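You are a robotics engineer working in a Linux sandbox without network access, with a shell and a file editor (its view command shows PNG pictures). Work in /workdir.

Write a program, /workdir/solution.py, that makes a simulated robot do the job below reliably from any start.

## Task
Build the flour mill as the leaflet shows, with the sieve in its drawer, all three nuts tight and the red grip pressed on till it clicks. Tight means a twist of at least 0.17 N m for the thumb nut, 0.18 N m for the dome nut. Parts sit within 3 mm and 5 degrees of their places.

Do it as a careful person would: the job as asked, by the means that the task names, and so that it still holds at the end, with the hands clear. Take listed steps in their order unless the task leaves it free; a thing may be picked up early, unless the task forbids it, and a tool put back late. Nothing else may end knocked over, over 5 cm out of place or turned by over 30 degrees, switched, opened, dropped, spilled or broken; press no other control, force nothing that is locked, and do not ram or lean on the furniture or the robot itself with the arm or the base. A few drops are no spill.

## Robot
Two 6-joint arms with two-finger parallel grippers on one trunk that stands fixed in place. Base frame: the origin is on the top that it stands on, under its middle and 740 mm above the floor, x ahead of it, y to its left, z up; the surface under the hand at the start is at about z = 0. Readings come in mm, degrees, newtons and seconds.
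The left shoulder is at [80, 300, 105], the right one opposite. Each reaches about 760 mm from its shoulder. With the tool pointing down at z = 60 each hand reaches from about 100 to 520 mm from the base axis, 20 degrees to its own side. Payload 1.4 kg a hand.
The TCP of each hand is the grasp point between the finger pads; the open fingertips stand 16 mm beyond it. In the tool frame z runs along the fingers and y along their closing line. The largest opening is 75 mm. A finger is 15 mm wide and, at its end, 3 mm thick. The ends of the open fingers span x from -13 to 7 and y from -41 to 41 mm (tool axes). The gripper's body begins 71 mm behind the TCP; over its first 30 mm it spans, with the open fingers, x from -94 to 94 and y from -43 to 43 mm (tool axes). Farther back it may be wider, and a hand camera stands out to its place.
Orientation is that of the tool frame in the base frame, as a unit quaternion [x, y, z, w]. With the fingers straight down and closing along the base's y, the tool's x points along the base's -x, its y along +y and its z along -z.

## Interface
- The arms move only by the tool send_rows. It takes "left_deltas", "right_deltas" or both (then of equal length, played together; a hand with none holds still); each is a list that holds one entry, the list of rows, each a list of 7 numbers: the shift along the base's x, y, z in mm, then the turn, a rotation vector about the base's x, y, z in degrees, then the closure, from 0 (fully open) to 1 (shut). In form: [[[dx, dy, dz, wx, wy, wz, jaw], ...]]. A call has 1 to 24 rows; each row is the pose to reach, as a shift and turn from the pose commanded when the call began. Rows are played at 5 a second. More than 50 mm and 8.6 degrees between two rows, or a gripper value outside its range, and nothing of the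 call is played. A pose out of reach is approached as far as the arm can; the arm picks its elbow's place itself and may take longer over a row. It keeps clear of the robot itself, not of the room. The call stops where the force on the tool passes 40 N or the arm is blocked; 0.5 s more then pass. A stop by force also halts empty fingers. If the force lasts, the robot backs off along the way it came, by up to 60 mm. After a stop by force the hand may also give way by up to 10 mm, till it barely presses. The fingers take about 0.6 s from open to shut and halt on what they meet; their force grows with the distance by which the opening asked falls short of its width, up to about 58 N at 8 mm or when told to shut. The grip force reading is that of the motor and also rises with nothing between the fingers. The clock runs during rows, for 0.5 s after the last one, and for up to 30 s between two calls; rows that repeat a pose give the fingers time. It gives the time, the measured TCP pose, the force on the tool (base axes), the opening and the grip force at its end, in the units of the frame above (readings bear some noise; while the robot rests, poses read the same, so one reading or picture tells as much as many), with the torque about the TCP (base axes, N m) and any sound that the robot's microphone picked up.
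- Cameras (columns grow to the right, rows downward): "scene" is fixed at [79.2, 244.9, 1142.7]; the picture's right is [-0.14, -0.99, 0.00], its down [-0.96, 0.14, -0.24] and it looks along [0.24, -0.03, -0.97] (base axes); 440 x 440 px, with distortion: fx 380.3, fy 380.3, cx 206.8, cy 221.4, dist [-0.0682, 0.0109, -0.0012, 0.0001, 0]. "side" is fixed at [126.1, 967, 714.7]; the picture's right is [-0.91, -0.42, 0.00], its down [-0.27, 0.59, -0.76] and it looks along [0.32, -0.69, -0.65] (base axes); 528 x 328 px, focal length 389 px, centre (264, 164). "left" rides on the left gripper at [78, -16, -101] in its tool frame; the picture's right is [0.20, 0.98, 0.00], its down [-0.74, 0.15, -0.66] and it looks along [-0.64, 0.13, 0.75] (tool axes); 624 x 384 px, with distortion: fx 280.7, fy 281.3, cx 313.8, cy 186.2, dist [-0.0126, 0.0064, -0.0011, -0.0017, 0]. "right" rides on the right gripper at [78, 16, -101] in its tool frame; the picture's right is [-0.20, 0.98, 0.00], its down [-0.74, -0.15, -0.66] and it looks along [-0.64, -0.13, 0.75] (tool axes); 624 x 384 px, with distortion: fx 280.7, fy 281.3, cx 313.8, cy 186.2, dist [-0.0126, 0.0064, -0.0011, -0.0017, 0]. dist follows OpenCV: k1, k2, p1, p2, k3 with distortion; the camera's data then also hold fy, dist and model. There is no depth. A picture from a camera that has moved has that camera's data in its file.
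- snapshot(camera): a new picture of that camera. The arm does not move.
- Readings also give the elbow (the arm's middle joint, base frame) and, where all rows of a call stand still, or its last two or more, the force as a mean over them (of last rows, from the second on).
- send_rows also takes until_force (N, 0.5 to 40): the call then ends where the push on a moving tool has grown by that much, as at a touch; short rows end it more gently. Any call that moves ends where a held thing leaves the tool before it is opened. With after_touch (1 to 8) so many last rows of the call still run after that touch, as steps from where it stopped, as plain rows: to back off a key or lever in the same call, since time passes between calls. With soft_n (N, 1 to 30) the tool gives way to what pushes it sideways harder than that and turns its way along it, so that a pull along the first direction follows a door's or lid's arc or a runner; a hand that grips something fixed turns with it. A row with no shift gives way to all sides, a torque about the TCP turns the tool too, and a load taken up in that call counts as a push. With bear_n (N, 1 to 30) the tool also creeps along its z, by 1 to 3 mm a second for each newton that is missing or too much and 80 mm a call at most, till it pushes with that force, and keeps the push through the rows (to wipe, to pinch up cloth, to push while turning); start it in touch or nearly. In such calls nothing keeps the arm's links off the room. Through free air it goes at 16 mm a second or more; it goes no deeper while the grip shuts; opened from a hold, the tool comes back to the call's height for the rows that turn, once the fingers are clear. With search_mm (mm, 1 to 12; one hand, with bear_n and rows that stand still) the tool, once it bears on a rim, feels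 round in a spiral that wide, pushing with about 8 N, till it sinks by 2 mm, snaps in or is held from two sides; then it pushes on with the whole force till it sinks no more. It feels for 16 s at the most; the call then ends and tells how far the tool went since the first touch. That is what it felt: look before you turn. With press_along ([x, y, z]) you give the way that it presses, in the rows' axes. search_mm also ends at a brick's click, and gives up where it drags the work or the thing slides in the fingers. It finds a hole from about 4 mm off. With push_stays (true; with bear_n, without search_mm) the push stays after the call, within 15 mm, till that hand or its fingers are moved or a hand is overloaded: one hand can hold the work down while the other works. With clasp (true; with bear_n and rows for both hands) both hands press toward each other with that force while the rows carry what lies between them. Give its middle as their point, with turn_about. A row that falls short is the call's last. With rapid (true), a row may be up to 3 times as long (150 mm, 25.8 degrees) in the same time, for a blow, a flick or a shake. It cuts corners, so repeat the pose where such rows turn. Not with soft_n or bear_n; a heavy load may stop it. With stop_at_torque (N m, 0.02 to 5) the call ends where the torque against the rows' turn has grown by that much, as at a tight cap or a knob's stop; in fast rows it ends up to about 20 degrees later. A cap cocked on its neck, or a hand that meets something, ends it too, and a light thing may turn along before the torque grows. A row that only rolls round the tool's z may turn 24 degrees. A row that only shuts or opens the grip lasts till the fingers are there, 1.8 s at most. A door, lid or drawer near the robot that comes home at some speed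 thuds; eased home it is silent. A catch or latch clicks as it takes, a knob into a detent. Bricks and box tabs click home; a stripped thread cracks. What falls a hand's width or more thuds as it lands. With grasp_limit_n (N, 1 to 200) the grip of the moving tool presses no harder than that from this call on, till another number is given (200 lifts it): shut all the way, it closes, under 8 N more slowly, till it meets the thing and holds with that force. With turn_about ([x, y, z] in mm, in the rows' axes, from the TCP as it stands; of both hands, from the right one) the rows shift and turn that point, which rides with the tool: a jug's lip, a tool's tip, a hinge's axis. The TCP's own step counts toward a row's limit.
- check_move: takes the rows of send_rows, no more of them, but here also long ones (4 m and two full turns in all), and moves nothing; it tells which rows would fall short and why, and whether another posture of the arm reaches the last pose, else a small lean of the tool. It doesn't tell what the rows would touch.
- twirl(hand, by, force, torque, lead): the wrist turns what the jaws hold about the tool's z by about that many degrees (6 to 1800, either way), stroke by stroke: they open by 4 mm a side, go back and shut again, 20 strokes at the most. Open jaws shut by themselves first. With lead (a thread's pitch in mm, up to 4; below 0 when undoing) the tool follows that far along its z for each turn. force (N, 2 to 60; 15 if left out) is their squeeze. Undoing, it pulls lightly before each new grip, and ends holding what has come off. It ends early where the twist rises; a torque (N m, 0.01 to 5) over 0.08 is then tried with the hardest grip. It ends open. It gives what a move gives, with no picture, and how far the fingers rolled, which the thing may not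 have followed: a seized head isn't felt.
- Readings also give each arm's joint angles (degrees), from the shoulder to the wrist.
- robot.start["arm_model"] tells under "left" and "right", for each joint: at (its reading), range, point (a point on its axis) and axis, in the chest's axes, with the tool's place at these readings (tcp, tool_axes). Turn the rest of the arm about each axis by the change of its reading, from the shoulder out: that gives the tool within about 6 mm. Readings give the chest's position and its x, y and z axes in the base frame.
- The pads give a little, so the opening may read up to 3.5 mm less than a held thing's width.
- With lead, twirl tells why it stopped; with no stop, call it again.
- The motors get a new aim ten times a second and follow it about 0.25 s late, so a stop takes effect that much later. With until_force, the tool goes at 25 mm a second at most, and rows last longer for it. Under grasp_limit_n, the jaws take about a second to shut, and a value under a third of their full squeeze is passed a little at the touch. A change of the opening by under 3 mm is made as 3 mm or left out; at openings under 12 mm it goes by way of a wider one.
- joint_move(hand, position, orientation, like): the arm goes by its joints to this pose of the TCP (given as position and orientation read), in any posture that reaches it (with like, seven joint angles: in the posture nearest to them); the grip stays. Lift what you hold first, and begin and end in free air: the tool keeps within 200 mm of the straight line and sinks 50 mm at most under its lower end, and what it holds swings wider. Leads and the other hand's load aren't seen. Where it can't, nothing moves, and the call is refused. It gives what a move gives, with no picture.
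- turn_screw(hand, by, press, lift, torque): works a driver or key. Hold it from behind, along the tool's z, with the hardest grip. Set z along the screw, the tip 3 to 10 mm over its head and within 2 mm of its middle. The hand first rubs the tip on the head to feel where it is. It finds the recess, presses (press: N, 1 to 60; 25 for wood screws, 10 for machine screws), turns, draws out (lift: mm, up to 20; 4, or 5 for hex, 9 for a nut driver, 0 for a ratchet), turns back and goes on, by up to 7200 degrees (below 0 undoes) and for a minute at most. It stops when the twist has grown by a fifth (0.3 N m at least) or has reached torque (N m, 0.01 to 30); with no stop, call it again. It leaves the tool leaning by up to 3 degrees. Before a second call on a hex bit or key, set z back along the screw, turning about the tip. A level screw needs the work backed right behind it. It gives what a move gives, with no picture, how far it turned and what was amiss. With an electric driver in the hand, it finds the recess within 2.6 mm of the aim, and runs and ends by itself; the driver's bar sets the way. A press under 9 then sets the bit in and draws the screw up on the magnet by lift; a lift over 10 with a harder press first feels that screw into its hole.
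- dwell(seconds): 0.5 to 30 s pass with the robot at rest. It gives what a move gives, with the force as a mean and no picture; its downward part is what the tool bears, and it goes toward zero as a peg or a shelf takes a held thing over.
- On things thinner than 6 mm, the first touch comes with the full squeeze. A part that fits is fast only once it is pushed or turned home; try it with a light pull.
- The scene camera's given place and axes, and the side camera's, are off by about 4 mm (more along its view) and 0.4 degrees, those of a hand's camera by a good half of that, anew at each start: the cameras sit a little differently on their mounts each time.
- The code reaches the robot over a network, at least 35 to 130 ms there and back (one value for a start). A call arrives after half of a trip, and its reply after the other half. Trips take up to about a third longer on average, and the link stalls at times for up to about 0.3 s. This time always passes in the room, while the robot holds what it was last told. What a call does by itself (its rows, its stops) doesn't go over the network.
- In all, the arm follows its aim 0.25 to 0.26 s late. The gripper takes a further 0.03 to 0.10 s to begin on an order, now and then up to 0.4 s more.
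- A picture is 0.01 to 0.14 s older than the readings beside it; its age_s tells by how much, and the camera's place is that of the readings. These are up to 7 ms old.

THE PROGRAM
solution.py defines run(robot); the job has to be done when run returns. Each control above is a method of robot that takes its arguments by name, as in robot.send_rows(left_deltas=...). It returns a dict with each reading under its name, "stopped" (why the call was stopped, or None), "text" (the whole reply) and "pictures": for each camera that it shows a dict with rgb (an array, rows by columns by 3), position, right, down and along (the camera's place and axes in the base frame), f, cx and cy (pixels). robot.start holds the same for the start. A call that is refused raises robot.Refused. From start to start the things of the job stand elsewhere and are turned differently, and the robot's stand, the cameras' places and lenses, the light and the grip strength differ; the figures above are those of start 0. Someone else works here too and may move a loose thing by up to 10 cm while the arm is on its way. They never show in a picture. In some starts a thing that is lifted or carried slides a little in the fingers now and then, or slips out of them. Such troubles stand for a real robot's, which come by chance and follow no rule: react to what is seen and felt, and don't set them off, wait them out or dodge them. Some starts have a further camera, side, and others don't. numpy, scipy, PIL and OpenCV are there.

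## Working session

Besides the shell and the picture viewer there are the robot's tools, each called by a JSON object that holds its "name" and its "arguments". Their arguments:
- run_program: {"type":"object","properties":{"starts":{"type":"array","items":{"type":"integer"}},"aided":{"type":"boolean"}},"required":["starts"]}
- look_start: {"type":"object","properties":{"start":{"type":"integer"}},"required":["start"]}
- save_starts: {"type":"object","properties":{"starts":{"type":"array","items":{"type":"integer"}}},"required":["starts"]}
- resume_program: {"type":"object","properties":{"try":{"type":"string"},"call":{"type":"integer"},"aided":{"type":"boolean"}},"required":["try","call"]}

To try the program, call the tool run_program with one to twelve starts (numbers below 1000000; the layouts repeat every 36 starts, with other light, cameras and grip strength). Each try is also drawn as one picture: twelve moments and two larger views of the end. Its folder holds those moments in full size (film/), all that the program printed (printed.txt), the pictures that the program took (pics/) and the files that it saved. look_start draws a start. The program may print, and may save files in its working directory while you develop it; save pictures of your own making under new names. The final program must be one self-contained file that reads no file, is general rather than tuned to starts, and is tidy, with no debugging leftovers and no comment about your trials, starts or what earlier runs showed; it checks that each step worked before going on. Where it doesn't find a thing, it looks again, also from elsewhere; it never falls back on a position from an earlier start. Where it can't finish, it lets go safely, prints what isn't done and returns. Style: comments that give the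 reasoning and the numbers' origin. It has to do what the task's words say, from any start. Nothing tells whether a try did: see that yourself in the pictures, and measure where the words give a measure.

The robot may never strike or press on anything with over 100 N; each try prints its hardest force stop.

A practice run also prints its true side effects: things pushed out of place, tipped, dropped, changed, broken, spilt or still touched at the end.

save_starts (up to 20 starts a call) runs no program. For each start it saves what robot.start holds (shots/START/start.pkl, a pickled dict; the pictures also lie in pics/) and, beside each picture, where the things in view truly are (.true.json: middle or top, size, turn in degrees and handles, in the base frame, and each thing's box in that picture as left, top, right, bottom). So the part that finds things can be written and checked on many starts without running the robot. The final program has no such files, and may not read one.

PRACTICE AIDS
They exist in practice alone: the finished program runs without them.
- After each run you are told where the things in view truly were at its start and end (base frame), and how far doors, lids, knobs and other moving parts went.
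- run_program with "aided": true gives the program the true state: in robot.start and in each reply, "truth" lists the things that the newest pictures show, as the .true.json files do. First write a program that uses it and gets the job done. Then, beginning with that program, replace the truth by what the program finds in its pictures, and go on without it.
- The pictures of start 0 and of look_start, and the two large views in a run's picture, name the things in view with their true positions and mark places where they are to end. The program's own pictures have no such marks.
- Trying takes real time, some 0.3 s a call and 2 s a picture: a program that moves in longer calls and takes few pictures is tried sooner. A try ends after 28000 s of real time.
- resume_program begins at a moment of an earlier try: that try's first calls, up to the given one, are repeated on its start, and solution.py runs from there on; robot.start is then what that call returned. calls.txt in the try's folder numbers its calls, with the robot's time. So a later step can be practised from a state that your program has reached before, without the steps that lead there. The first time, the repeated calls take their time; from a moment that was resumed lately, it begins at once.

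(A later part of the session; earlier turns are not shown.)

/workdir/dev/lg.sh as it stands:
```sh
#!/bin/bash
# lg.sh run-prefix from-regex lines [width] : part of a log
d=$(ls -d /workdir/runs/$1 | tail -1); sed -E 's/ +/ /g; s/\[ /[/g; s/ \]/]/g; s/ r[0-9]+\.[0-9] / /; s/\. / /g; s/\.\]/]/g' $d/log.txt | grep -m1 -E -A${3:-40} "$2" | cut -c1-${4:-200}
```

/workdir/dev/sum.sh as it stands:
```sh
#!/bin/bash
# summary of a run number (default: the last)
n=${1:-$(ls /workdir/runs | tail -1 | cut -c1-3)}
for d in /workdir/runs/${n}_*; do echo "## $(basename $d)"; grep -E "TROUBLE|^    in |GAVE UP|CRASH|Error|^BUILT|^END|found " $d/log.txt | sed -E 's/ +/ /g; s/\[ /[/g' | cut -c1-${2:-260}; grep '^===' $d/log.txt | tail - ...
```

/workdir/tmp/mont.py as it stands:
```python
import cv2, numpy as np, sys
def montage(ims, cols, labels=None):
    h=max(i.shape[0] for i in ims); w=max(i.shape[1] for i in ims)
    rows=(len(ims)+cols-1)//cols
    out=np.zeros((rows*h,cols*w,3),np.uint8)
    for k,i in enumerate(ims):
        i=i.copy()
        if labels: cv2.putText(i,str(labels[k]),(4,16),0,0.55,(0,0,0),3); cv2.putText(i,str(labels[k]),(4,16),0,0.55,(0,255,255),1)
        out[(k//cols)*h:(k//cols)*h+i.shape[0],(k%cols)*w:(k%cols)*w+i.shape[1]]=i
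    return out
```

{"name": "run_program", "arguments": {"starts": [0,37,38,42,4,7], "aided": true}}

```text
start 0: the program ran to its end; ended at 1354 s after 797 calls; force stops 0; side effects: none; picture: runs/044_start0/film.png
truly, at the start (base frame, mm): mill case middle [398.0, 226.0, 85.0], turned -91.0 degrees; flour drawer middle [185.0, 432.0, 24.0], turned 13.0 degrees; flour sieve middle [353.0, 386.0, 10.0], turned 175.0 degrees; mill shaft middle [480.0, 94.0, 72.0], turned -89.0 degrees; grinding cone middle [227.0, 244.0, 13.0], turned 120.0 degrees; grinding ring middle [264.0, 83.0, 14.0], turned 20.0 degrees; mill hopper middle [476.0, -16.0, 23.0], turned -91.0 degrees; pillar middle [368.0, 91.0, 41.0], turned -89.0 degrees; pillar middle [424.0, 93.0, 41.0], turned -89.0 degrees; bridge bar middle [390.0, 584.0, 5.0], turned 3.0 degrees; bearing bush middle [154.0, 114.0, 9.0], turned 124.0 degrees; copper spacer middle [450.0, -101.0, 5.0], turned -49.0 degrees; crank middle [607.0, 546.0, 12.0], turned 104.0 degrees; thumb nut middle [309.0, 2.0, 6.0], turned -82.0 degrees; thumb nut middle [372.0, -57.0, 6.0], turned -23.0 degrees; dome nut middle [208.0, -104.0, 12.0], turned -16.0 degrees
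truly, at the end (base frame, mm): mill case middle [402.0, 243.0, 85.0], turned -145.0 degrees; flour drawer middle [391.0, 261.0, 36.0], turned -145.0 degrees; flour sieve middle [398.0, 252.0, 46.0], turned 35.0 degrees; mill shaft middle [403.0, 243.0, 133.0], turned -42.0 degrees; grinding cone middle [403.0, 243.0, 100.0], turned -164.0 degrees; grinding ring middle [402.0, 243.0, 88.0], turned -22.0 degrees; mill hopper middle [401.0, 244.0, 117.0], turned -57.0 degrees; pillar middle [357.0, 211.0, 110.0], turned -36.0 degrees; pillar middle [447.0, 275.0, 110.0], turned -43.0 degrees; bridge bar middle [402.0, 243.0, 151.0], turned 35.0 degrees; bearing bush middle [403.0, 243.0, 156.0], turned 140.0 degrees; copper spacer middle [404.0, 242.0, 172.0], turned 49.0 degrees; crank middle [444.0, 229.0, 188.0], turned -18.0 degrees; thumb nut middle [448.0, 276.0, 162.0], turned -60.0 degrees; thumb nut middle [356.0, 211.0, 162.0], turned -48.0 degrees; dome nut middle [404.0, 242.0, 200.0], turned 2.0 degrees
Trying again: the hopper is not between the fingers.
Trying again: the pillar does not go on.
Trying again: send_rows was refused: row 2 steps farther than a row can; nothing moved.
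Trying again: out of reach.
Trying again: out of reach.
Trying again: out of reach.

start 37: the program ran to its end; ended at 179 s after 86 calls; force stops 0; side effects: none; picture: runs/044_start37/film.png
truly, at the start (base frame, mm): mill case middle [423.0, 29.0, 85.0], turned -96.0 degrees; flour drawer middle [219.0, 224.0, 24.0], turned -76.0 degrees; flour sieve middle [623.0, 333.0, 10.0], turned 81.0 degrees; mill shaft middle [423.0, -105.0, 72.0], turned -87.0 degrees; grinding cone middle [224.0, -126.0, 13.0], turned 29.0 degrees; grinding ring middle [144.0, 12.0, 14.0], turned 51.0 degrees; mill hopper middle [562.0, -258.0, 23.0], turned 5.0 degrees; pillar middle [311.0, -110.0, 41.0], turned -87.0 degrees; pillar middle [367.0, -107.0, 41.0], turned -87.0 degrees; bridge bar middle [308.0, 365.0, 5.0], turned -5.0 degrees; bearing bush middle [228.0, -70.0, 9.0], turned 104.0 degrees; copper spacer middle [147.0, -194.0, 5.0], turned -98.0 degrees; crank middle [435.0, 317.0, 12.0], turned -86.0 degrees; thumb nut middle [276.0, -13.0, 6.0], turned -99.0 degrees; thumb nut middle [134.0, -98.0, 6.0], turned 139.0 degrees; dome nut middle [485.0, -113.0, 12.0], turned -117.0 degrees
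truly, at the end (base frame, mm): mill case middle [423.0, 29.0, 85.0], turned -96.0 degrees; flour drawer middle [219.0, 224.0, 24.0], turned -76.0 degrees; flour sieve middle [231.0, 226.0, 34.0], turned 104.0 degrees; mill shaft middle [423.0, -105.0, 72.0], turned -87.0 degrees; grinding cone middle [224.0, -126.0, 13.0], turned 29.0 degrees; grinding ring middle [144.0, 12.0, 14.0], turned 51.0 degrees; mill hopper middle [562.0, -258.0, 23.0], turned 5.0 degrees; pillar middle [311.0, -110.0, 41.0], turned -87.0 degrees; pillar middle [367.0, -107.0, 41.0], turned -87.0 degrees; bridge bar middle [308.0, 365.0, 5.0], turned -5.0 degrees; bearing bush middle [228.0, -70.0, 9.0], turned 104.0 degrees; copper spacer middle [147.0, -194.0, 5.0], turned -98.0 degrees; crank middle [435.0, 317.0, 12.0], turned -86.0 degrees; thumb nut middle [276.0, -13.0, 6.0], turned -99.0 degrees; thumb nut middle [134.0, -98.0, 6.0], turned 139.0 degrees; dome nut middle [485.0, -113.0, 12.0], turned -117.0 degrees
Trying again: the hand can't get at the case.
Trying again: the hand can't get at the case.
Trying again: the hand can't get at the case.
Trying again: the hand can't get at the case.

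start 38: the program ran to its end; ended at 239 s after 130 calls; force stops 0; side effects: none; picture: runs/044_start38/film.png
truly, at the start (base frame, mm): mill case middle [390.0, 35.0, 85.0], turned -90.0 degrees; flour drawer middle [261.0, 215.0, 24.0], turned -176.0 degrees; flour sieve middle [397.0, 230.0, 10.0], turned -89.0 degrees; mill shaft middle [471.0, -128.0, 72.0], turned -94.0 degrees; grinding cone middle [176.0, 1.0, 13.0], turned 177.0 degrees; grinding ring middle [251.0, -93.0, 14.0], turned 39.0 degrees; mill hopper middle [438.0, -276.0, 23.0], turned -78.0 degrees; pillar middle [359.0, -120.0, 41.0], turned -94.0 degrees; pillar middle [415.0, -124.0, 41.0], turned -94.0 degrees; bridge bar middle [331.0, 349.0, 5.0], turned 162.0 degrees; bearing bush middle [109.0, -6.0, 9.0], turned 165.0 degrees; copper spacer middle [332.0, -264.0, 5.0], turned 1.0 degrees; crank middle [535.0, 362.0, 12.0], turned 1.0 degrees; thumb nut middle [244.0, -5.0, 6.0], turned -169.0 degrees; thumb nut middle [247.0, -205.0, 6.0], turned 102.0 degrees; dome nut middle [277.0, 72.0, 12.0], turned -112.0 degrees
truly, at the end (base frame, mm): mill case middle [410.0, 53.0, 85.0], turned -165.0 degrees; flour drawer middle [262.0, 216.0, 24.0], turned -175.0 degrees; flour sieve middle [264.0, 205.0, 34.0], turned -175.0 degrees; mill shaft middle [471.0, -128.0, 72.0], turned -94.0 degrees; grinding cone middle [176.0, 1.0, 13.0], turned 177.0 degrees; grinding ring middle [251.0, -93.0, 14.0], turned 39.0 degrees; mill hopper middle [438.0, -276.0, 23.0], turned -78.0 degrees; pillar middle [359.0, -120.0, 41.0], turned -94.0 degrees; pillar middle [415.0, -124.0, 41.0], turned -94.0 degrees; bridge bar middle [331.0, 349.0, 5.0], turned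 162.0 degrees; bearing bush middle [109.0, -6.0, 9.0], turned 165.0 degrees; copper spacer middle [332.0, -264.0, 5.0], turned 1.0 degrees; crank middle [535.0, 362.0, 12.0], turned 1.0 degrees; thumb nut middle [244.0, -5.0, 6.0], turned -169.0 degrees; thumb nut middle [247.0, -205.0, 6.0], turned 102.0 degrees; dome nut middle [277.0, 72.0, 12.0], turned -112.0 degrees
Trying again: the drawer is not between the fingers.

start 42: the program ran to its end; ended at 415 s after 251 calls; force stops 0; side effects: ml cone is still touched; picture: runs/044_start42/film.png
truly, at the start (base frame, mm): mill case middle [420.0, 32.0, 85.0], turned -88.0 degrees; flour drawer middle [186.0, 149.0, 24.0], turned 135.0 degrees; flour sieve middle [427.0, 182.0, 10.0], turned 81.0 degrees; mill shaft middle [471.0, -102.0, 72.0], turned -89.0 degrees; grinding cone middle [425.0, -207.0, 13.0], turned -139.0 degrees; grinding ring middle [126.0, -14.0, 14.0], turned -98.0 degrees; mill hopper middle [536.0, -281.0, 23.0], turned 109.0 degrees; pillar middle [359.0, -104.0, 41.0], turned -89.0 degrees; pillar middle [415.0, -103.0, 41.0], turned -89.0 degrees; bridge bar middle [258.0, 313.0, 5.0], turned -1.0 degrees; bearing bush middle [259.0, -65.0, 9.0], turned 9.0 degrees; copper spacer middle [307.0, 25.0, 5.0], turned -173.0 degrees; crank middle [498.0, 310.0, 12.0], turned 137.0 degrees; thumb nut middle [164.0, -85.0, 6.0], turned 22.0 degrees; thumb nut middle [326.0, -164.0, 6.0], turned 47.0 degrees; dome nut middle [358.0, -216.0, 12.0], turned -142.0 degrees
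truly, at the end (base frame, mm): mill case middle [385.0, 143.0, 85.0], turned -71.0 degrees; flour drawer middle [366.0, 136.0, 36.0], turned -71.0 degrees; flour sieve middle [376.0, 140.0, 46.0], turned -71.0 degrees; mill shaft middle [385.0, 143.0, 132.0], turned -69.0 degrees; grinding cone middle [384.0, 143.0, 228.0], turned -103.0 degrees; grinding ring middle [126.0, -14.0, 14.0], turned -98.0 degrees; mill hopper middle [536.0, -281.0, 23.0], turned 109.0 degrees; pillar middle [358.0, -103.0, 41.0], turned -89.0 degrees; pillar middle [414.0, -102.0, 41.0], turned -89.0 degrees; bridge bar middle [258.0, 313.0, 5.0], turned -1.0 degrees; bearing bush middle [259.0, -65.0, 9.0], turned 9.0 degrees; copper spacer middle [307.0, 25.0, 5.0], turned -173.0 degrees; crank middle [498.0, 310.0, 12.0], turned 137.0 degrees; thumb nut middle [164.0, -85.0, 6.0], turned 22.0 degrees; thumb nut middle [326.0, -164.0, 6.0], turned 47.0 degrees; dome nut middle [358.0, -216.0, 12.0], turned -142.0 degrees
Trying again: the cone does not go on.
Trying again: the cone does not go on.
Trying again: the cone does not go on.
Trying again: the cone does not go on.

start 4: the program ran to its end; ended at 697 s after 432 calls; force stops 0; side effects: ml pillar1 is still touched; picture: runs/044_start4/film.png
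truly, at the start (base frame, mm): mill case middle [429.0, 138.0, 85.0], turned -87.0 degrees; flour drawer middle [223.0, 237.0, 24.0], turned 109.0 degrees; flour sieve middle [370.0, 323.0, 10.0], turned -178.0 degrees; mill shaft middle [484.0, -1.0, 72.0], turned -87.0 degrees; grinding cone middle [244.0, -26.0, 13.0], turned -117.0 degrees; grinding ring middle [337.0, -122.0, 14.0], turned 51.0 degrees; mill hopper middle [461.0, -114.0, 23.0], turned -103.0 degrees; pillar middle [373.0, -7.0, 41.0], turned -87.0 degrees; pillar middle [429.0, -4.0, 41.0], turned -87.0 degrees; bridge bar middle [196.0, 426.0, 5.0], turned -35.0 degrees; bearing bush middle [388.0, -211.0, 9.0], turned -68.0 degrees; copper spacer middle [107.0, -127.0, 5.0], turned -11.0 degrees; crank middle [539.0, 401.0, 12.0], turned 70.0 degrees; thumb nut middle [246.0, 119.0, 6.0], turned -50.0 degrees; thumb nut middle [183.0, -198.0, 6.0], turned 136.0 degrees; dome nut middle [477.0, -212.0, 12.0], turned 77.0 degrees
truly, at the end (base frame, mm): mill case middle [416.0, 168.0, 85.0], turned -149.0 degrees; flour drawer middle [406.0, 186.0, 36.0], turned -149.0 degrees; flour sieve middle [412.0, 176.0, 46.0], turned -149.0 degrees; mill shaft middle [416.0, 167.0, 132.0], turned -71.0 degrees; grinding cone middle [416.0, 167.0, 100.0], turned -102.0 degrees; grinding ring middle [416.0, 167.0, 88.0], turned 49.0 degrees; mill hopper middle [417.0, 167.0, 117.0], turned -18.0 degrees; pillar middle [368.0, 138.0, 110.0], turned -42.0 degrees; pillar middle [321.0, 324.0, 205.0], turned -105.0 degrees; bridge bar middle [196.0, 426.0, 5.0], turned -35.0 degrees; bearing bush middle [388.0, -211.0, 9.0], turned -68.0 degrees; copper spacer middle [107.0, -127.0, 5.0], turned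 -11.0 degrees; crank middle [539.0, 401.0, 12.0], turned 70.0 degrees; thumb nut middle [246.0, 119.0, 6.0], turned -50.0 degrees; thumb nut middle [183.0, -198.0, 6.0], turned 136.0 degrees; dome nut middle [477.0, -212.0, 12.0], turned 77.0 degrees
Trying again: the case has slipped out of the fingers.
Trying again: the case has slipped out of the fingers.
Trying again: the ring does not go on.
Trying again: the hopper has slipped out of the fingers.
Trying again: the case is not where it was.

start 7: the program ran to its end; ended at 431 s after 264 calls; force stops 0; side effects: none; picture: runs/044_start7/film.png
truly, at the start (base frame, mm): mill case middle [406.0, 38.0, 85.0], turned -97.0 degrees; flour drawer middle [262.0, 231.0, 24.0], turned -100.0 degrees; flour sieve middle [417.0, 266.0, 10.0], turned -93.0 degrees; mill shaft middle [449.0, -111.0, 72.0], turned -95.0 degrees; grinding cone middle [272.0, 19.0, 13.0], turned 114.0 degrees; grinding ring middle [156.0, -209.0, 14.0], turned -112.0 degrees; mill hopper middle [588.0, -270.0, 23.0], turned -3.0 degrees; pillar middle [337.0, -101.0, 41.0], turned -95.0 degrees; pillar middle [393.0, -106.0, 41.0], turned -95.0 degrees; bridge bar middle [407.0, 374.0, 5.0], turned 1.0 degrees; bearing bush middle [154.0, -1.0, 9.0], turned -161.0 degrees; copper spacer middle [210.0, -113.0, 5.0], turned 82.0 degrees; crank middle [601.0, 335.0, 12.0], turned 86.0 degrees; thumb nut middle [388.0, -237.0, 6.0], turned -94.0 degrees; thumb nut middle [271.0, -157.0, 6.0], turned -155.0 degrees; dome nut middle [212.0, 56.0, 12.0], turned -37.0 degrees
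truly, at the end (base frame, mm): mill case middle [419.0, 67.0, 85.0], turned -167.0 degrees; flour drawer middle [413.0, 87.0, 36.0], turned -167.0 degrees; flour sieve middle [416.0, 77.0, 46.0], turned -167.0 degrees; mill shaft middle [419.0, 67.0, 132.0], turned -92.0 degrees; grinding cone middle [272.0, 19.0, 13.0], turned 114.0 degrees; grinding ring middle [156.0, -209.0, 14.0], turned -112.0 degrees; mill hopper middle [588.0, -270.0, 23.0], turned -3.0 degrees; pillar middle [337.0, -101.0, 41.0], turned -95.0 degrees; pillar middle [393.0, -106.0, 41.0], turned -95.0 degrees; bridge bar middle [407.0, 374.0, 5.0], turned 1.0 degrees; bearing bush middle [154.0, -1.0, 9.0], turned -161.0 degrees; copper spacer middle [210.0, -113.0, 5.0], turned 82.0 degrees; crank middle [601.0, 335.0, 12.0], turned 86.0 degrees; thumb nut middle [388.0, -237.0, 6.0], turned -94.0 degrees; thumb nut middle [271.0, -157.0, 6.0], turned -155.0 degrees; dome nut middle [212.0, 56.0, 12.0], turned -37.0 degrees
Trying again: the sieve is not where it was.
Trying again: the cone is not where it was.
```

```bash
cd /workdir; dev/sum.sh 044 300
```

```text
## 044_start0
 * TROUBLE the hopper is not between the fingers
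 in fit_part bring fetch pick take_hold shut_on | truth: hopper at [386.0, -4.0, 23.0] y-91.0 t0
 * found hopper [389.7 -3.7 0. ] moved 90
 * TROUBLE the pillar does not go on
 in fit_part bring lower | truth: 
 * TROUBLE send_rows was refused: row 2 steps farther than a row can; nothing moved
 in tighten_dome_nut screw_down spin_down send call | truth: 
 * TROUBLE out of reach
 in tighten_dome_nut reach_for travel go | truth: 
 * TROUBLE out of reach
 in tighten_dome_nut reach_for travel go | truth: 
 * TROUBLE out of reach
 in tighten_dome_nut reach_for travel go | truth: 
GAVE UP out of reach in insist tighten_dome_nut reach_for travel go
END drawer rel(-1,-1,12) y-0 t0; sieve rel(-2,-10,36) y-180 t0; shaft rel(-1,1,65) y103 t1; cone rel(-1,1,87) y-19 t1; ring rel(0,0,74) y123 t0; hopper rel(0,-1,94) y88 t0; pillar rel(55,0,74) y109 t0; pillar rel(-55,-0,74) y102 t0; bridge rel(0,0,146) y-180 t0; bush rel(-1,1,147) y-75 t1; spacer re
=== 18 tightening the dome nut
## 044_start37
 * TROUBLE the hand can't get at the case
 in fit_drawer make_site shift_case | truth: 
 * TROUBLE the hand can't get at the case
 in fit_drawer make_site shift_case | truth: 
 * TROUBLE the hand can't get at the case
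 in fit_drawer make_site shift_case | truth: 
 * TROUBLE the hand can't get at the case
 in fit_drawer make_site shift_case | truth: 
GAVE UP the hand can't get at the case in insist fit_drawer make_site shift_case
END t=175 cpu 99 real 307
=== 2 the drawer
## 044_start38
 * TROUBLE the drawer is not between the fingers
 in fit_drawer fetch pick take_hold shut_on | truth: drawer at [262.0, 216.0, 29.0] y-175.0 t6
CRASH Traceback (most recent call last):
IndexError: too many indices for array: array is 1-dimensional, but 2 were indexed
END t=237 cpu 96 real 341
=== 2 the drawer
## 044_start4
 * TROUBLE the case has slipped out of the fingers
 in fit_drawer make_site shift_case send | truth: case at [420.0, 146.0, 85.0] y-105.0 t0
 * found case [418.5 146.8 -0. ] moved 16
 * TROUBLE the case has slipped out of the fingers
 in fit_drawer make_site shift_case send | truth: case at [419.0, 154.0, 85.0] y-112.0 t0
 * found case [417.1 154.6 -0. ] moved 11
 * TROUBLE the ring does not go on
 in fit_part bring lower | truth: 
 * TROUBLE the hopper has slipped out of the fingers
 in fit_part bring lower travel go follow send | truth: hopper at [488.0, -74.0, 23.0] y-47.0 t0
 * found hopper [484.1 -72.9 -0. ] moved 57
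 * TROUBLE the case is not where it was
 in fit_part bring lower | truth: case at [416.0, 168.0, 85.0] y-149.0 t0
CRASH Traceback (most recent call last):
IndexError: too many indices for array: array is 1-dimensional, but 2 were indexed
END drawer rel(-1,-1,12) y-0 t0; sieve rel(-1,-9,36) y-0 t0; shaft rel(1,1,65) y78 t0; cone rel(1,1,87) y47 t0; ring rel(1,1,74) y-162 t0; hopper rel(-0,1,94) y131 t0; pillar rel(57,1,74) y107 t0 t=695 cpu 169 real 683
=== 8 the pillar
## 044_start42
 * TROUBLE the cone does not go on
 in fit_part bring lower | truth: 
 * TROUBLE the cone does not go on
 in fit_part bring lower | truth: 
 * TROUBLE the cone does not go on
 in fit_part bring lower | truth: 
 * TROUBLE the cone does not go on
 in fit_part bring lower | truth: 
GAVE UP the cone does not go on in insist fit_part bring lower
END drawer rel(0,-0,12) y0 t0; sieve rel(-0,-9,36) y0 t0; shaft rel(0,0,65) y2 t0; cone rel(-0,-1,214) y-32 t1 t=414 cpu 120 real 466
=== 4 the cone
## 044_start7
 * TROUBLE the sieve is not where it was
 in fit_part bring fetch pick take_hold reach_for | truth: sieve at [411.0, 200.0, 10.0] y-91.0 t0
 * found sieve [405.8 204.5 0. ] moved 67
 * TROUBLE the cone is not where it was
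 in fit_part bring fetch pick take_hold reach_for | truth: cone at [272.0, 19.0, 13.0] y114.0 t0
CRASH Traceback (most recent call last):
IndexError: too many indices for array: array is 1-dimensional, but 2 were indexed
END drawer rel(1,-1,12) y0 t0; sieve rel(1,-10,36) y0 t0; shaft rel(0,0,65) y75 t0 t=428 cpu 124 real 479
=== 4 the cone
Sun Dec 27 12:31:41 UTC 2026
```

```bash
cd /workdir; grep -A22 CRASH runs/044_start7/log.txt | cut -c1-170; cat src/p62_find.py
```

```text
CRASH Traceback (most recent call last):
  File "/workdir/dev/mill.py", line 2811, in insist
    return step(world)
  File "/workdir/dev/mill.py", line 2260, in fit_part
    arm, spin = bring(world, thing, seat, turns)
                ~~~~~^^^^^^^^^^^^^^^^^^^^^^^^^^^
  File "/workdir/dev/mill.py", line 2247, in bring
    arm = fetch(world, thing, plan)
  File "/workdir/dev/mill.py", line 2045, in fetch
    pick(arm, thing, grasp, spin)
    ~~~~^^^^^^^^^^^^^^^^^^^^^^^^^
  File "/workdir/dev/mill.py", line 1874, in pick
    take_hold(arm, thing, grasp, spin)
    ~~~~~~~~~^^^^^^^^^^^^^^^^^^^^^^^^^
  File "/workdir/dev/mill.py", line 1866, in take_hold
    reach_for(arm, thing, grasp, spin, (PICK_HEIGHTS[-1], 22, 3))
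    ~~~~~~~~~^^^^^^^^^^^^^^^^^^^^^^^^^^^^^^^^^^^^^^^^^^^^^^^^^^^^
  File "/workdir/dev/mill.py", line 1846, in reach_for
    raise Lost(thing)
mill.Lost: the cone is not where it was

During handling of the above exception, another exception occurred:

# ----------------------------------------------------------------------------
# Finding things. All pictures are laid over one chart of the table, where a
# thing's colour falls on the same place from every side. The best places on
# that chart are then judged by fitting the thing's edges to the pictures.
# ----------------------------------------------------------------------------

CELL = 3.0
CHART = np.stack(np.meshgrid(np.arange(-10, 700, CELL), np.arange(-880, 800, CELL), indexing="ij"), -1)

# What a thing is sought by: colours and level edges, each at the height where it shows best.
# The rack is sought with its pillars and shaft in it.
SIGNS = {
    "leaflet": (("paper", 5), ("paper", 70), ("paper", 130), ("edge", 0)),
    "case": (("brown", 74), ("green", 80), ("edge", 74)),
    "drawer": (("wood", 30), ("brown", 40), ("edge", 46)),
    "sieve": (("mesh", 6), ("edge", 19)),
    "full rack": (("black", 55), ("edge", 21), ("edge", 77)),
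    "bridge": (("green", 8), ("edge", 10)),
    "crank": (("black", 8), ("edge", 10)),
    "hopper": (("green", 35), ("edge", 46)),
    "ring": (("grey", 22), ("edge", 28)),
    "pillar": (("black", 50), ("edge", 72)),
    "cone": (("cream", 12), ("edge", 26)),
    "bush": (("white", 15), ("edge", 18)),
    "grip": (("red", 28), ("edge", 37)),
    "spacer": (("copper", 7), ("edge", 9)),
    "thumb nut": (("brass", 9), ("edge", 12)),
    "dome nut": (("mirror", 12), ("edge", 14)),
}
TWO_FOLD = ("case", "sieve", "bridge")  # from above, these look the same half a turn on
SIZES = (("leaflet", "case"), ("drawer", "sieve", "rack", "bridge", "crank", "hopper", "ring"),
         ("pillar", "cone", "bush", "grip", "spacer", "thumb nut"), ("dome nut",))
LANDMARKS = ("leaflet", "case", "drawer", "sieve", "rack", "bridge", "hopper", "ring")


def link_solids(arm):
    """The upper arm and forearm as (solids, pose), for telling what they hide."""
    points = carry(arm.base.pose, arm.joints.points[1:4])
        axes = Rotation.align_vectors([b - a], [UP])[0].as_matrix()
        yield [tube(LINK_RADIUS + 6, 0, -30, norm(b - a) + 30, "robot")], pose(a, axes)


class View:
    """A picture that is kept, with the arms as they stood for it."""

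    def __init__(self, world, arm=None):
        self.world, self.picture = world, world.snapshot(arm)
        self.eye = arm.eye if arm else world.overhead
        self.reads = [(a, a.read) for a in world.arms.values()]
        self.settle()

    @contextlib.contextmanager
    def recalled(self):
        now = [(arm, arm.read) for arm, _ in self.reads]
        for arm, read in self.reads:
            arm.note(read)
        yield
        self.settle()
        for arm, read in now:
            arm.note(read)

    def settle(self):
        """Keep the camera's pose and the robot's shape as they are now believed to have been."""
        self.at, self.robot = self.eye.pose, [(STAND, np.eye(4))]
        for arm, _ in self.reads:
            self.robot += [(hand_solids(round(arm.width, 1)), arm.pose), *link_solids(arm)]
            if arm.eye is not self.eye:
                self.robot.append((PALM.solids, arm.pose))
        self.depth = None

    def hiders(self):
        return self.robot + [(t.solids, t.pose) for t in self.world.things if t.known]

    def weights(self, points):
        """The points' pixels, and how finely each is seen: 0 where it is hidden or out of view."""
        picture = self.picture
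        if self.depth is None:
            grid = np.stack(np.meshgrid(*(np.arange(1.5, n, 4) for n in picture.size)), -1)
            depth = cast(self.hiders(), self.at[:3, 3], picture.rays(grid) @ self.at[:3, :3].T)[0]
            self.depth = cv2.erode(np.minimum(depth, 9999).reshape(grid.shape[:2]).astype(np.float32), np.ones((2, 2)))
        rays = (points - self.at[:3, 3]).astype(np.float32)
        local = rays @ self.at[:3, :3].astype(np.float32)
        pixels, far = picture.project(local).astype(np.float32), np.sqrt(np.einsum("...i,...i", rays, rays))
        seen = (local[..., 2] > 0.55 * far) & (far < cv2.remap(self.depth, pixels / 4 - 0.375, None, cv2.INTER_NEAREST))
        return pixels, seen * np.sqrt(np.abs(rays[..., 2]) / far) * float(picture.focal[0]) / far


def chart(views, sign, height):
    """At each place at that height, the mean over the views of a colour's likeness or of the edges' grain."""
    points = np.dstack([CHART, np.full(CHART.shape[:2], height)])
    total, weights = 0.0, 0.08
    for view in views:
        pixels, weight = view.weights(points)
        if sign == "edge":
            shown = edge_grain(sample(view.picture.tone, pixels), 0.06)
            weight = cv2.erode(weight, np.ones((3, 3)))
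        else:
            shown = sample(view.picture.likeness(sign, 0.7), pixels)[..., None]
        total, weights = total + weight[..., None] * shown, weights + weight[..., None]
    return (total / weights).astype(np.float32)


@functools.lru_cache(maxsize=None)
def template(kind, sign, height, yaw):
    """A small chart of a sign, round the thing's middle. Colours count against it just outside it."""
    body = body_of(kind)
    n, T = int(body.reach / CELL) + 6, spun(yaw) @ pose(-body.middle * (1, 1, 0))
    if sign == "edge":
        points, tangents = (np.vstack(e) for e in zip(*(s.edges(UP * 1e4, 1.0) for s in SHAPES[kind] if s.drawn)))
        level = (np.abs(points[:, 2] - height) < 2) & (np.abs(tangents[:, 2]) < 0.1)
        x, y, _ = T[:3, :3] @ tangents[level].T
        grain = np.zeros((2 * n + 1, 2 * n + 1, 2), np.float32)
        np.add.at(grain, tuple((carry(T, points[level])[:, :2] / CELL + n).round().astype(int).T),
                  np.c_[x * x - y * y, -2 * x * y] / level.sum())
        return cv2.GaussianBlur(grain, (0, 0), 0.6)
    grid = np.stack(np.meshgrid(*[np.arange(-n, n + 1) * CELL] * 2, indexing="ij"), -1)
    rays = unit(np.c_[grid.reshape(-1, 2), np.full(grid.size // 2, -1e4)])
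    depth, _, colour = (a.reshape(grid.shape[:2]) for a in cast([(SHAPES[kind], T)], UP * 1e4, rays))
    on = (colour == sign) & (np.abs(1e4 - depth - height) < 30)
    off = cv2.dilate(on.astype(np.uint8), cv2.getStructuringElement(cv2.MORPH_ELLIPSE, (9, 9))) > 0
    off &= ~binary_fill_holes(colour == sign)
    return (on / on.sum() - off / off.sum()).astype(np.float32)[..., None]


def likely_places(views, kind, count):
    """The best matches of a thing's signs on the chart, as (match, pose)."""
    body, period = body_of(kind), 180 if kind in TWO_FOLD else 360
    yaws = np.array([0] if kind in ROUND else [-6, 0, 6] if kind == "leaflet" else range(0, period, 9))
    match = np.zeros((len(yaws), *CHART.shape[:2]), np.float32)
    for sign, height in SIGNS[kind]:
        plan = cv2.split(chart(views, sign, height))
        share = 0.5 / sum((other == "edge") == (sign == "edge") for other, _ in SIGNS[kind])
        for k, yaw in enumerate(yaws):
            for layer, pattern in zip(plan, cv2.split(template(kind, sign, height, yaw))):
                match[k] += share * cv2.filter2D(layer, -1, pattern, borderType=cv2.BORDER_CONSTANT)
    for _ in range(count):
        k, i, j = np.unravel_index(match.argmax(), match.shape)
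        yield float(match[k, i, j]), upright(*CHART[i, j], 0, yaws[k]) @ pose(-body.middle * (1, 1, 0))
        alike = np.abs(wrap(yaws - yaws[k], period)) < 50
        match[alike[:, None, None] & (norm(CHART - CHART[i, j], axis=2) < 0.8 * body.reach + 6)] = -1


def ranked_views(views, kind, T):
    body = body_of(kind)
    points = carry(T, body.points[None, ::len(body.points) // 30 + 1])
    weights = {view: view.weights(points)[1].mean() for view in views}
    return sorted((view for view in views if weights[view] > 0.05), key=weights.get, reverse=True)


def judge(world, views, kind, T):
    """Fit a thing near T to the views that show it best: the evidence for it, and the fitted pose."""
    spread = np.array([30, 30, 1.5, 0.5, 0.5, 4] if kind == "leaflet" else [7, 7, 1.5, 0.5, 0.5, 7 * (kind not in ROUND)])
    chance = 0.3 if kind == "dome nut" else 0.4  # what a fit scores on things that it isn't meant for
    evidence = 0.0
    for view in ranked_views(views, kind, T)[:4]:
        found = fit(view.picture, view.at, SHAPES[kind], T, view.hiders(), np.diag(spread ** 2), world.random)
        if found:
            evidence += (found.score - chance) * min(1.0, found.count / 40)
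        if found and found.good:
            T = nudged(T, found.nudge)
            T, spread = upright(*T[:2, 3], 0, yaw_of(T)), np.minimum(spread, [4, 4, 2, 1, 1, 2.5])
        if evidence < -0.12:
            break
    return evidence, T


def opening_shows(views, T):
    """Above zero if the case's black floor shows where it would at T, and its back wall likewise.
    Edges hardly tell this pose from the one half a turn on."""
    total = 0.0
    for view, side in itertools.product(views, (-1, 1)):
        if side * carry(inverse(T), view.at[:3, 3])[1] > 80:
            points = carry(T, [[(x, 64 * side, z) for x in range(-45, 46, 6)] for z in range(14, 58, 4)])
            pixels, weights = view.weights(points)
            rays = unit(points - view.at[:3, 3]).reshape(-1, 3)
            colours = [cast([(SHAPES["case"], T @ spun(turn))], view.at[:3, 3], rays)[2] for turn in (0, 180)]
            for name in ("black", "brown"):
                likeness = sample(view.picture.likeness(name, 0), pixels) * weights
                total += likeness.ravel() @ ((colours[0] == name) * 1.0 - (colours[1] == name))
    return total


def offers_for(world, views, kind, wanted):
    """(score, pose) for the likeliest places of a kind of thing."""
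    offers, least = [], 0.1
    for match, T in likely_places(views, kind, wanted + (4 if kind in ROUND else 7)):
        if match < least:
            break
        evidence, T = judge(world, views, kind, T)
        if kind == "case" and opening_shows(views, T) < 0:
            T = T @ spun(180)
        world.note("offer", kind, round(match, 2), round(evidence, 2), T[:2, 3], round(yaw_of(T)))
        offers.append((evidence + 2 * match, T))
        if sum(score > 1.5 for score, _ in offers) >= wanted:
            least = max(least, 0.7 * match)
    return offers


def locate(world, views, things):
    """Seek these things on the table, the large ones first. Those that are found become known."""
    for thing in things:
        show(world, thing, False)
    for size in SIZES:
        for view in views:
            view.depth = None
        wanted = collections.Counter(thing.kind for thing in things if thing.kind in size)
        offers = [(score, kind, T) for kind in wanted
                  for score, T in offers_for(world, views, "full rack" if kind == "rack" else kind, wanted[kind])]
        offers.sort(key=lambda offer: 0.7 * sum(t.misses(offer[2]) for t in world.all(offer[1])) - offer[0])
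        for score, kind, T in offers:
            thing = next((t for t in things if t.kind == kind and not t.known), None)
            body = body_of(kind)
            overlaps = any(body.gap(T, body_of(t.kind), t.pose, 0.0) < -4 or t.kind == kind
                           and norm(t.place - T[:3, 3]) < body.reach for t in world.things if t.known)
            if thing and not overlaps and score > 0.8:
                world.note("took", kind, round(score, 2))
                thing.put(None, T, lying(kind, 8, 6))
                show(world, thing, True)


def show(world, thing, known):
    """Whatever rides on a thing is lost and found with it."""
    for other in world.things:
        if other is thing or other.rides_on(thing):
            other.known = known


def learn_from(world, views, things):
    """Measure the things in all views, those that show largest first: they are the hardest to mistake.
    Tells for each in how many more views it was seen than missed."""
    def size(view, thing):
        body = body_of(thing.kind)
        points = carry(thing.pose, body.points[::len(body.points) // 30 + 1])
        local = carry(inverse(view.at), points)
        share = ((local[:, 2] > 0) & view.picture.inside(view.picture.project(local))).mean()
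        return share * min(body.reach, 110) * view.picture.focal[0] / norm(local, axis=1).mean()

    def shown(view):
        return sorted(((size(view, t), n, t) for n, t in enumerate(things) if t.known), reverse=True)

    votes = collections.Counter()
    for view in sorted(views, key=lambda v: (v.eye is not world.overhead, -sum(s for s, _, _ in shown(v)))):
        with view.recalled():
            world.note("\nview", views.index(view))
            for pixels, _, thing in shown(view):
                if pixels > 6:
                    votes[thing] += {True: 1, False: -1, None: 0}[world.measure(view.picture, view.eye, thing)]
    for view in views:
        with view.recalled():
            pass
    return votes


def find_clutter(world, views):
    """Coloured things that are not of the kit, as upright drums of a cup's height."""
    def vivid(picture):
        return np.clip(norm((picture.tone - picture.table)[..., 1:], axis=2) / 0.25 - 1, 0, 1)

    points = np.dstack([CHART, np.full(CHART.shape[:2], 6.0)])
    total, weights = 0.0, 0.04
    for view in views:
        view.depth = None
        pixels, weight = view.weights(points)
        total, weights = total + weight * sample(vivid(view.picture), pixels), weights + weight
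    taken = cv2.morphologyEx((total / weights > 0.6).astype(np.uint8), cv2.MORPH_CLOSE, np.ones((3, 3)))
    room = cv2.distanceTransform(binary_fill_holes(taken).astype(np.uint8), cv2.DIST_L2, 5) * CELL
    world.clutter = []
    while room.max() > 10:
        i, j = np.unravel_index(room.argmax(), room.shape)
        T = upright(*CHART[i, j])
        gap = min((body_of(t.kind).distance(carry(inverse(t.pose), T[None, :3, 3]), 999)
                   for t in world.things if t.known and t.kind != "leaflet"), default=0)
        if 8 < gap < 200:  # farther from the kit the hands do not go down
            world.clutter.append((Body([tube(room[i, j] + 2, 0, 0, 46, "clutter")], 10.0), T))
        room[norm(CHART - CHART[i, j], axis=2) < room[i, j] + 5] = 0
```

```bash
cd /workdir; grep -A60 CRASH runs/044_start7/log.txt | tail -38 | cut -c1-150 | grep -v '\^\^' | head -30; dev/lg.sh 044_start7 '=== 4' 22 170
```

```text
  File "/workdir/dev/mill.py", line 2247, in bring
    arm = fetch(world, thing, plan)
  File "/workdir/dev/mill.py", line 2045, in fetch
    pick(arm, thing, grasp, spin)
  File "/workdir/dev/mill.py", line 1874, in pick
    take_hold(arm, thing, grasp, spin)
  File "/workdir/dev/mill.py", line 1866, in take_hold
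    reach_for(arm, thing, grasp, spin, (PICK_HEIGHTS[-1], 22, 3))
  File "/workdir/dev/mill.py", line 1846, in reach_for
    raise Lost(thing)
mill.Lost: the cone is not where it was

During handling of the above exception, another exception occurred:

Traceback (most recent call last):
  File "/workdir/dev/go.py", line 31, in run
    insist(w,step)
  File "/workdir/dev/mill.py", line 2818, in insist
    recover(world, trouble)
  File "/workdir/dev/mill.py", line 2803, in recover
    if not search(world, thing):
  File "/workdir/dev/mill.py", line 1703, in search
    if learn_from(world, views[-10:], world.things)[thing] > 1 and thing.misses(last) < 2:
  File "/workdir/dev/mill.py", line 485, in misses
    return sum(norm(T[:3, 3] - place) < 12 for place in self.missed)
  File "/workdir/dev/mill.py", line 485, in <genexpr>
    return sum(norm(T[:3, 3] - place) < 12 for place in self.missed)
IndexError: too many indices for array: array is 1-dimensional, but 2 were indexed

END drawer rel(1,-1,12) y0 t0; sieve rel(1,-10,36) y0 t0; shaft rel(0,0,65) y75 t0 t=428 cpu 124 real 479
=== 4 the cone
 * way cone 5.1 left 45 [np.float64(5.0)]
250 t=410.2 l 1 d [0 0 0 0 0 0] j0.31 got [0.7 1.2 0.4] [0.1 0 0.2] z 184.2 w 51.2 0.0 F [0.6 -0.3 0.2] M [-0.03, 0.03, 0.03] 
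251 t=415.1 l 16 d [-150.9 -45.5 -102.4 -6.6 -7.9 -27.8] j0.31 got [-150 -45.2 -103.1] [-6.8 -7.6 -27.7] z 81.1 w 51.2 0.1 F [1.1 -1.4 0.8] M [0.03, 0.01, -0.01] 
252 look 1.1s case n719 e0.58 f0.55 s2 d0.5 | cone BAD n153 e0.41 f0.13 s4 d1.1
253 t=416.6 l 2 d [-0.6 -0.5 -12.1 -0 -0.2 -0.1] j0.31 got [-0.6 0.7 -9] [-0.4 -0.3 0.1] z 72.1 w 51.2 0.2 F [0.7 0.2 1.2] M [0.04, 0.03, 0.03] 
254 look 1.1s case n594 e0.59 f0.65 s1 d0.7 | cone BAD n158 e0.45 f0.04 s3 d0.9
 * TROUBLE the cone is not where it was
 in fit_part bring fetch pick take_hold reach_for | truth: cone at [272.0, 19.0, 13.0] y114.0 t0
255 t=418.1 l 2 d [0 0 0.8 0 0 0] j0.31 got [-0.2 -0.7 -0.5] [0.2 0.1 -0.2] z 71.6 w 51.2 0.1 F [-0.5 0.3 -0.2] M [0.0, 0.04, -0.05] 
256 t=419.3 l 1 d [0 0 0 0 0 0] j0.16 got [-0.1 0 -0.1] [0 -0.1 0.1] z 71.5 w 63.3 0.0 F [-0.1 1.1 -0.2] M [-0.01, 0.02, -0.02] 
257 t=420.9 l 5 d [0 1.9 45.6 -0.2 0.2 0.1] j0.16 got [-1.1 1.9 42] [0.4 0.2 -0] z 113.5 w 63.3 0.0 F [0.3 -0.7 0.1] M [-0.03, 0.0, 0.0] 
259 t=424.1 l 11 d [-146.3 28.7 112.8 14.7 37.2 38.7] j0.16 got [-145.5 27.7 116.4] [14.3 37 38.5] z 229.9 w 63.3 0.1 F [0.9 -1.1 1.8] M [-0.04, 0.01, -0.05] 
261 t=427.9 l 14 d [160.6 119.3 0 15.8 -21.2 -76.9] j0.16 got [161.1 120 -1] [15.9 -21.3 -76.5] z 228.9 w 63.3 0.0 F [1.1 -2.2 2.7] M [0.03, 0.06, 0.01] 
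CRASH Traceback (most recent call last):
 File "/workdir/dev/mill.py", line 2811, in insist
 return step(world)
 File "/workdir/dev/mill.py", line 2260, in fit_part
 arm, spin = bring(world, thing, seat, turns)
 ~~~~~^^^^^^^^^^^^^^^^^^^^^^^^^^^
 File "/workdir/dev/mill.py", line 2247, in bring
 arm = fetch(world, thing, plan)
 File "/workdir/dev/mill.py", line 2045, in fetch
```

```bash
cd /workdir; export PYTHONPATH=$PYTHONPATH:/workdir/tmp:/workdir/dev:/workdir/src OMP_NUM_THREADS=1; cat dev/mo.py; cat dev/h.py; python dev/mo.py 044_start7 2 1 252 254
```

```text
"""mo.py run cols scale n1 n2 ... -> tmp/m.png montage of overlays (ov/) ; prefix r for raw pics"""
import sys,glob,cv2; sys.path.insert(0,'/workdir/tmp')
from mont import montage
d=sorted(glob.glob('/workdir/runs/*'))[-1] if sys.argv[1]=='-' else glob.glob(f'/workdir/runs/{sys.argv[1]}*')[0]
cols=int(sys.argv[2]); sc=float(sys.argv[3]); ims=[]; L=sys.argv[4:]
for n in L:
    if n[0]=='r':
        f=glob.glob(f'{d}/pics/{int(n[1:]):03d}_*.png')[0]; im=cv2.imread(f); im=cv2.resize(im,None,fx=2,fy=2,interpolation=cv2.INTER_CUBIC)
        if 'left' in f or 'right' in f: im=im[::-1,::-1]
    else: im=cv2.imread(f'{d}/ov/{int(n):04d}.jpg')
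    ims.append(cv2.resize(im,None,fx=sc,fy=sc,interpolation=cv2.INTER_AREA))
cv2.imwrite('/workdir/tmp/m.png',montage(ims,cols,L))
"""dev harness: logging, overlays, truth, checkpoints"""
import sys,os,time,pickle,json,traceback,glob
sys.path.insert(0,'/workdir/dev')
import mill; from mill import *
from k import watchdog
np.set_printoptions(precision=1,suppress=True,linewidth=170)
KIND={'mill case':'case','flour drawer':'drawer','flour sieve':'sieve','mill shaft':'shaft','grinding cone':'cone','grinding ring':'ring','mill hopper':'hopper','bridge bar':'bridge','bearing bush':'bush','copper spacer':'spacer','crank grip':'grip'}
LOG=[None]; N=[0]; T0=time.time()
def log(*a):
    if LOG[0] is None: LOG[0]=open('log.txt','w')
    print(*a,file=LOG[0],flush=True)
def tpose(t):
    k=KIND.get(t['name'],t['name']); T=upright(t['centre'][0],t['centre'][1],t['foot_top_z'][0],t['yaw'])
    if k=='drawer': T=T@pose((0,20,0))
    if k=='crank': T=T@pose((-42,0,0))
    return k,T
def from_truth(w,things,grip=None,sig=2.0):
    seen={}
    for t in things:
        k,T=tpose(t)
        if k not in SHAPES: continue
        th=w.all(k)[seen.get(k,0)]; seen[k]=seen.get(k,0)+1; th.put(None,T,lying(k,sig,2)); th.known=True
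    s=w.the('shaft').place; ps=sorted((p.place for p in w.all('pillar')),key=lambda p:norm(p-s))
    r=w.the('rack'); r.put(None,upright(ps[0][0],ps[0][1],0,bearing(s-ps[1])-90),lying('rack',sig,2)); r.known=True
    if grip: g=w.the('grip'); g.put(None,upright(*grip),lying('grip',4,0)); g.known=True
def overlay(w,pic,eye,res,z=2):
    im=cv2.resize(pic.rgb[:,:,::-1],None,fx=z,fy=z,interpolation=cv2.INTER_CUBIC)
    for t,ok in res.items():
        if ok is None: continue
        s=Sight(pic,eye,t.solids,t.pose,w.hiders(t))
        for u in s.pixels(s.points): cv2.circle(im,tuple(np.round((u+.5)*z-.5).astype(int)),0 if ok else 1,(255,255,0) if ok else (255,0,255),-1)
    return im[::-1,::-1].copy()
class Tap:
    """wraps robot: numbers and logs calls"""
    def __init__(s,robot): s.robot=robot; s.start=robot.start; s.Refused=robot.Refused; s.last=robot.start
    def __getattr__(s,name):
        def f(**k):
            N[0]+=1; t0=time.time()
            try: r=getattr(s.robot,name)(**k)
            except s.Refused as e: log(N[0],name,'REFUSED',e); raise
            if 'truth' in r: s.truth=r['truth']
            if name=='snapshot':
                c=k['camera']; os.makedirs('raw',exist_ok=True); pickle.dump({a:b for a,b in r['pictures'][c].items() if a!='rgb'},open(f'raw/{N[0]:04d}_{c}.pkl','wb')); cv2.imwrite(f'raw/{N[0]:04d}_{c}.png',r['pictures'][c]['rgb'][:,:,::-1],[cv2.IMWRITE_PNG_COMPRESSION,1])
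            if name=='send_rows':
                h=[x for x in k if x.endswith('_deltas')][0]; rows=k[h][0]; h=h[:-7]
                odd=[l for l in r['text'].split('\n') if not l.startswith(('left_','right_','time','chest','left joints','right joints','truth'))]
                log(N[0],f"t={r['time']:.1f} r{time.time()-t0:.1f}",h[0],len(rows),'d',np.array(rows[-1][:6]),'j%.2f'%rows[-1][6],{a:b for a,b in k.items() if not a.endswith('_deltas')} or '','got',np.array(r[h+'_position'])-s.last[h+'_position'],turn_vector(read_pose(r,h)[:3,:3]@read_pose(s.last,h)[:3,:3].T),'z',r[h+'_position'][2],'w',r[h+'_gripper_width'],r[h+'_grasp_force'],'F',np.array(r.get(h+'_mean force',r[h+'_wrist_force'])),'M',r[h+'_ft_torque'],odd or '',r['stopped'] or '')
            elif name!='snapshot': log(N[0],name,{a:b for a,b in k.items() if not a.endswith('_deltas')},[l for l in r['text'].split('\n') if not l.startswith(('left_','right_','time','chest','left joints','right joints','truth'))])
            if 'time' in r: s.last=r
            return r
        return f
FITS=[]
def log_fit(self,picture,eye,thing,found,wide):
    link=self.belief.link(thing,eye)
    with open('fits.pkl','ab') as f: pickle.dump(dict(n=N[0],lens=(picture.focal,picture.centre,picture.dist),table=picture.table,eye=eye.pose,kind=thing.kind,T=thing.pose,cov=link@self.belief.cov@link.T,nudge=found.nudge,edge=found.edge,fill=found.fill,good=found.good,wide=wide,others=[(t.kind,t.pose) for t in self.things if t.known and t is not thing],hands=[(a.width,a.pose) for a in self.arms.values()]),f)
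    FITS.append(f"{thing.kind}{' WIDE' if wide else ''}{'' if found.good else ' BAD'} n{found.count} e{found.edge:.2f} f{-1 if found.fill is None else found.fill:.2f} s{found.surprise:.0f} d{norm(found.nudge[:3]):.1f}")
World.log_fit=log_fit
_look=World.look; _snap=World.snapshot
def snap(self,arm=None): self.lastpic=_snap(self,arm); return self.lastpic
def look(self,arm,*wanted,**k):
    FITS.clear(); t=time.time(); res=_look(self,arm,*wanted,**k)
    log(N[0],'look',f'{time.time()-t:.1f}s',' | '.join(FITS))
    if SAVE[0]: os.makedirs('ov',exist_ok=True); cv2.imwrite(f'ov/{N[0]:04d}.jpg',overlay(self,self.lastpic,arm.eye.pose,self.seen),[1,88])
    return res
SAVE=[True]
World.look=look; World.snapshot=snap
def checkpoint(obj,w,name):
    r,p=w.robot,getattr(w,'lastpic',None); w.robot=None; w.lastpic=None
    pickle.dump((N[0],obj),open(f'ck_{name}.pkl','wb')); w.robot=r; log('== checkpoint',name,'call',N[0],f'real {time.time()-T0:.0f}s')
def restore(path,robot):
    watchdog(1500); N[0],w=pickle.load(open(path,'rb')); w.robot=Tap(robot)
    for t in w.things: t.solids=SHAPES[t.kind]
    return w.robot,w

def versus(w,*kinds):
    """estimate against truth for things in the newest pictures"""
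    for t in getattr(w.robot,'truth',[]):
        k,T=tpose(t)
        if k in kinds:
            th=min(w.all(k),key=lambda x:norm(x.place-T[:3,3])); log('   truth',k,t['centre'],t['foot_top_z'],'yaw',t['yaw'],'tilt',t.get('tilt'),'| est',th.place,'yaw %.1f lean %.1f'%(yaw_of(th.pose),lean_of(th.pose)))
World.note=lambda self,*a: log('  *',*a)

def refind(w,t):
    """dev: take the thing's place from the truth"""
    w.robot.snapshot(camera='scene'); L=[tpose(x) for x in w.robot.truth]; others=[o for o in w.all(t.kind) if o is not t]
    L=[T for k,T in L if k==t.kind and all(norm(o.place-T[:3,3])>10 for o in others)]
    t.put(None,L[0],lying(t.kind,2,2)); t.known=True; log('refound',t.kind,t.place)
def fetch(w,a,t,g):
    for i in range(2):
        c,spin=plan_pick(Space(a,[t]),t.kind,t.pose,g)
        try: return pick(a,t,g,spin)
        except Trouble as e: log('TROUBLE',e); a.move(lifted(a.pose,60)); refind(w,t)
    raise Trouble('fetch')
def sync(w,robot):
    for s,a in w.arms.items():
        a.note(read_pose(robot.start,s)); a.aim=a.read; a.width=a.opening=robot.start[s+'_gripper_width']
def tr(w,name,near=None):
    L=[t for t in w.robot.truth if t['name']==name]
    return min(L,key=lambda t:-t['centre'][2]) if L else None
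```

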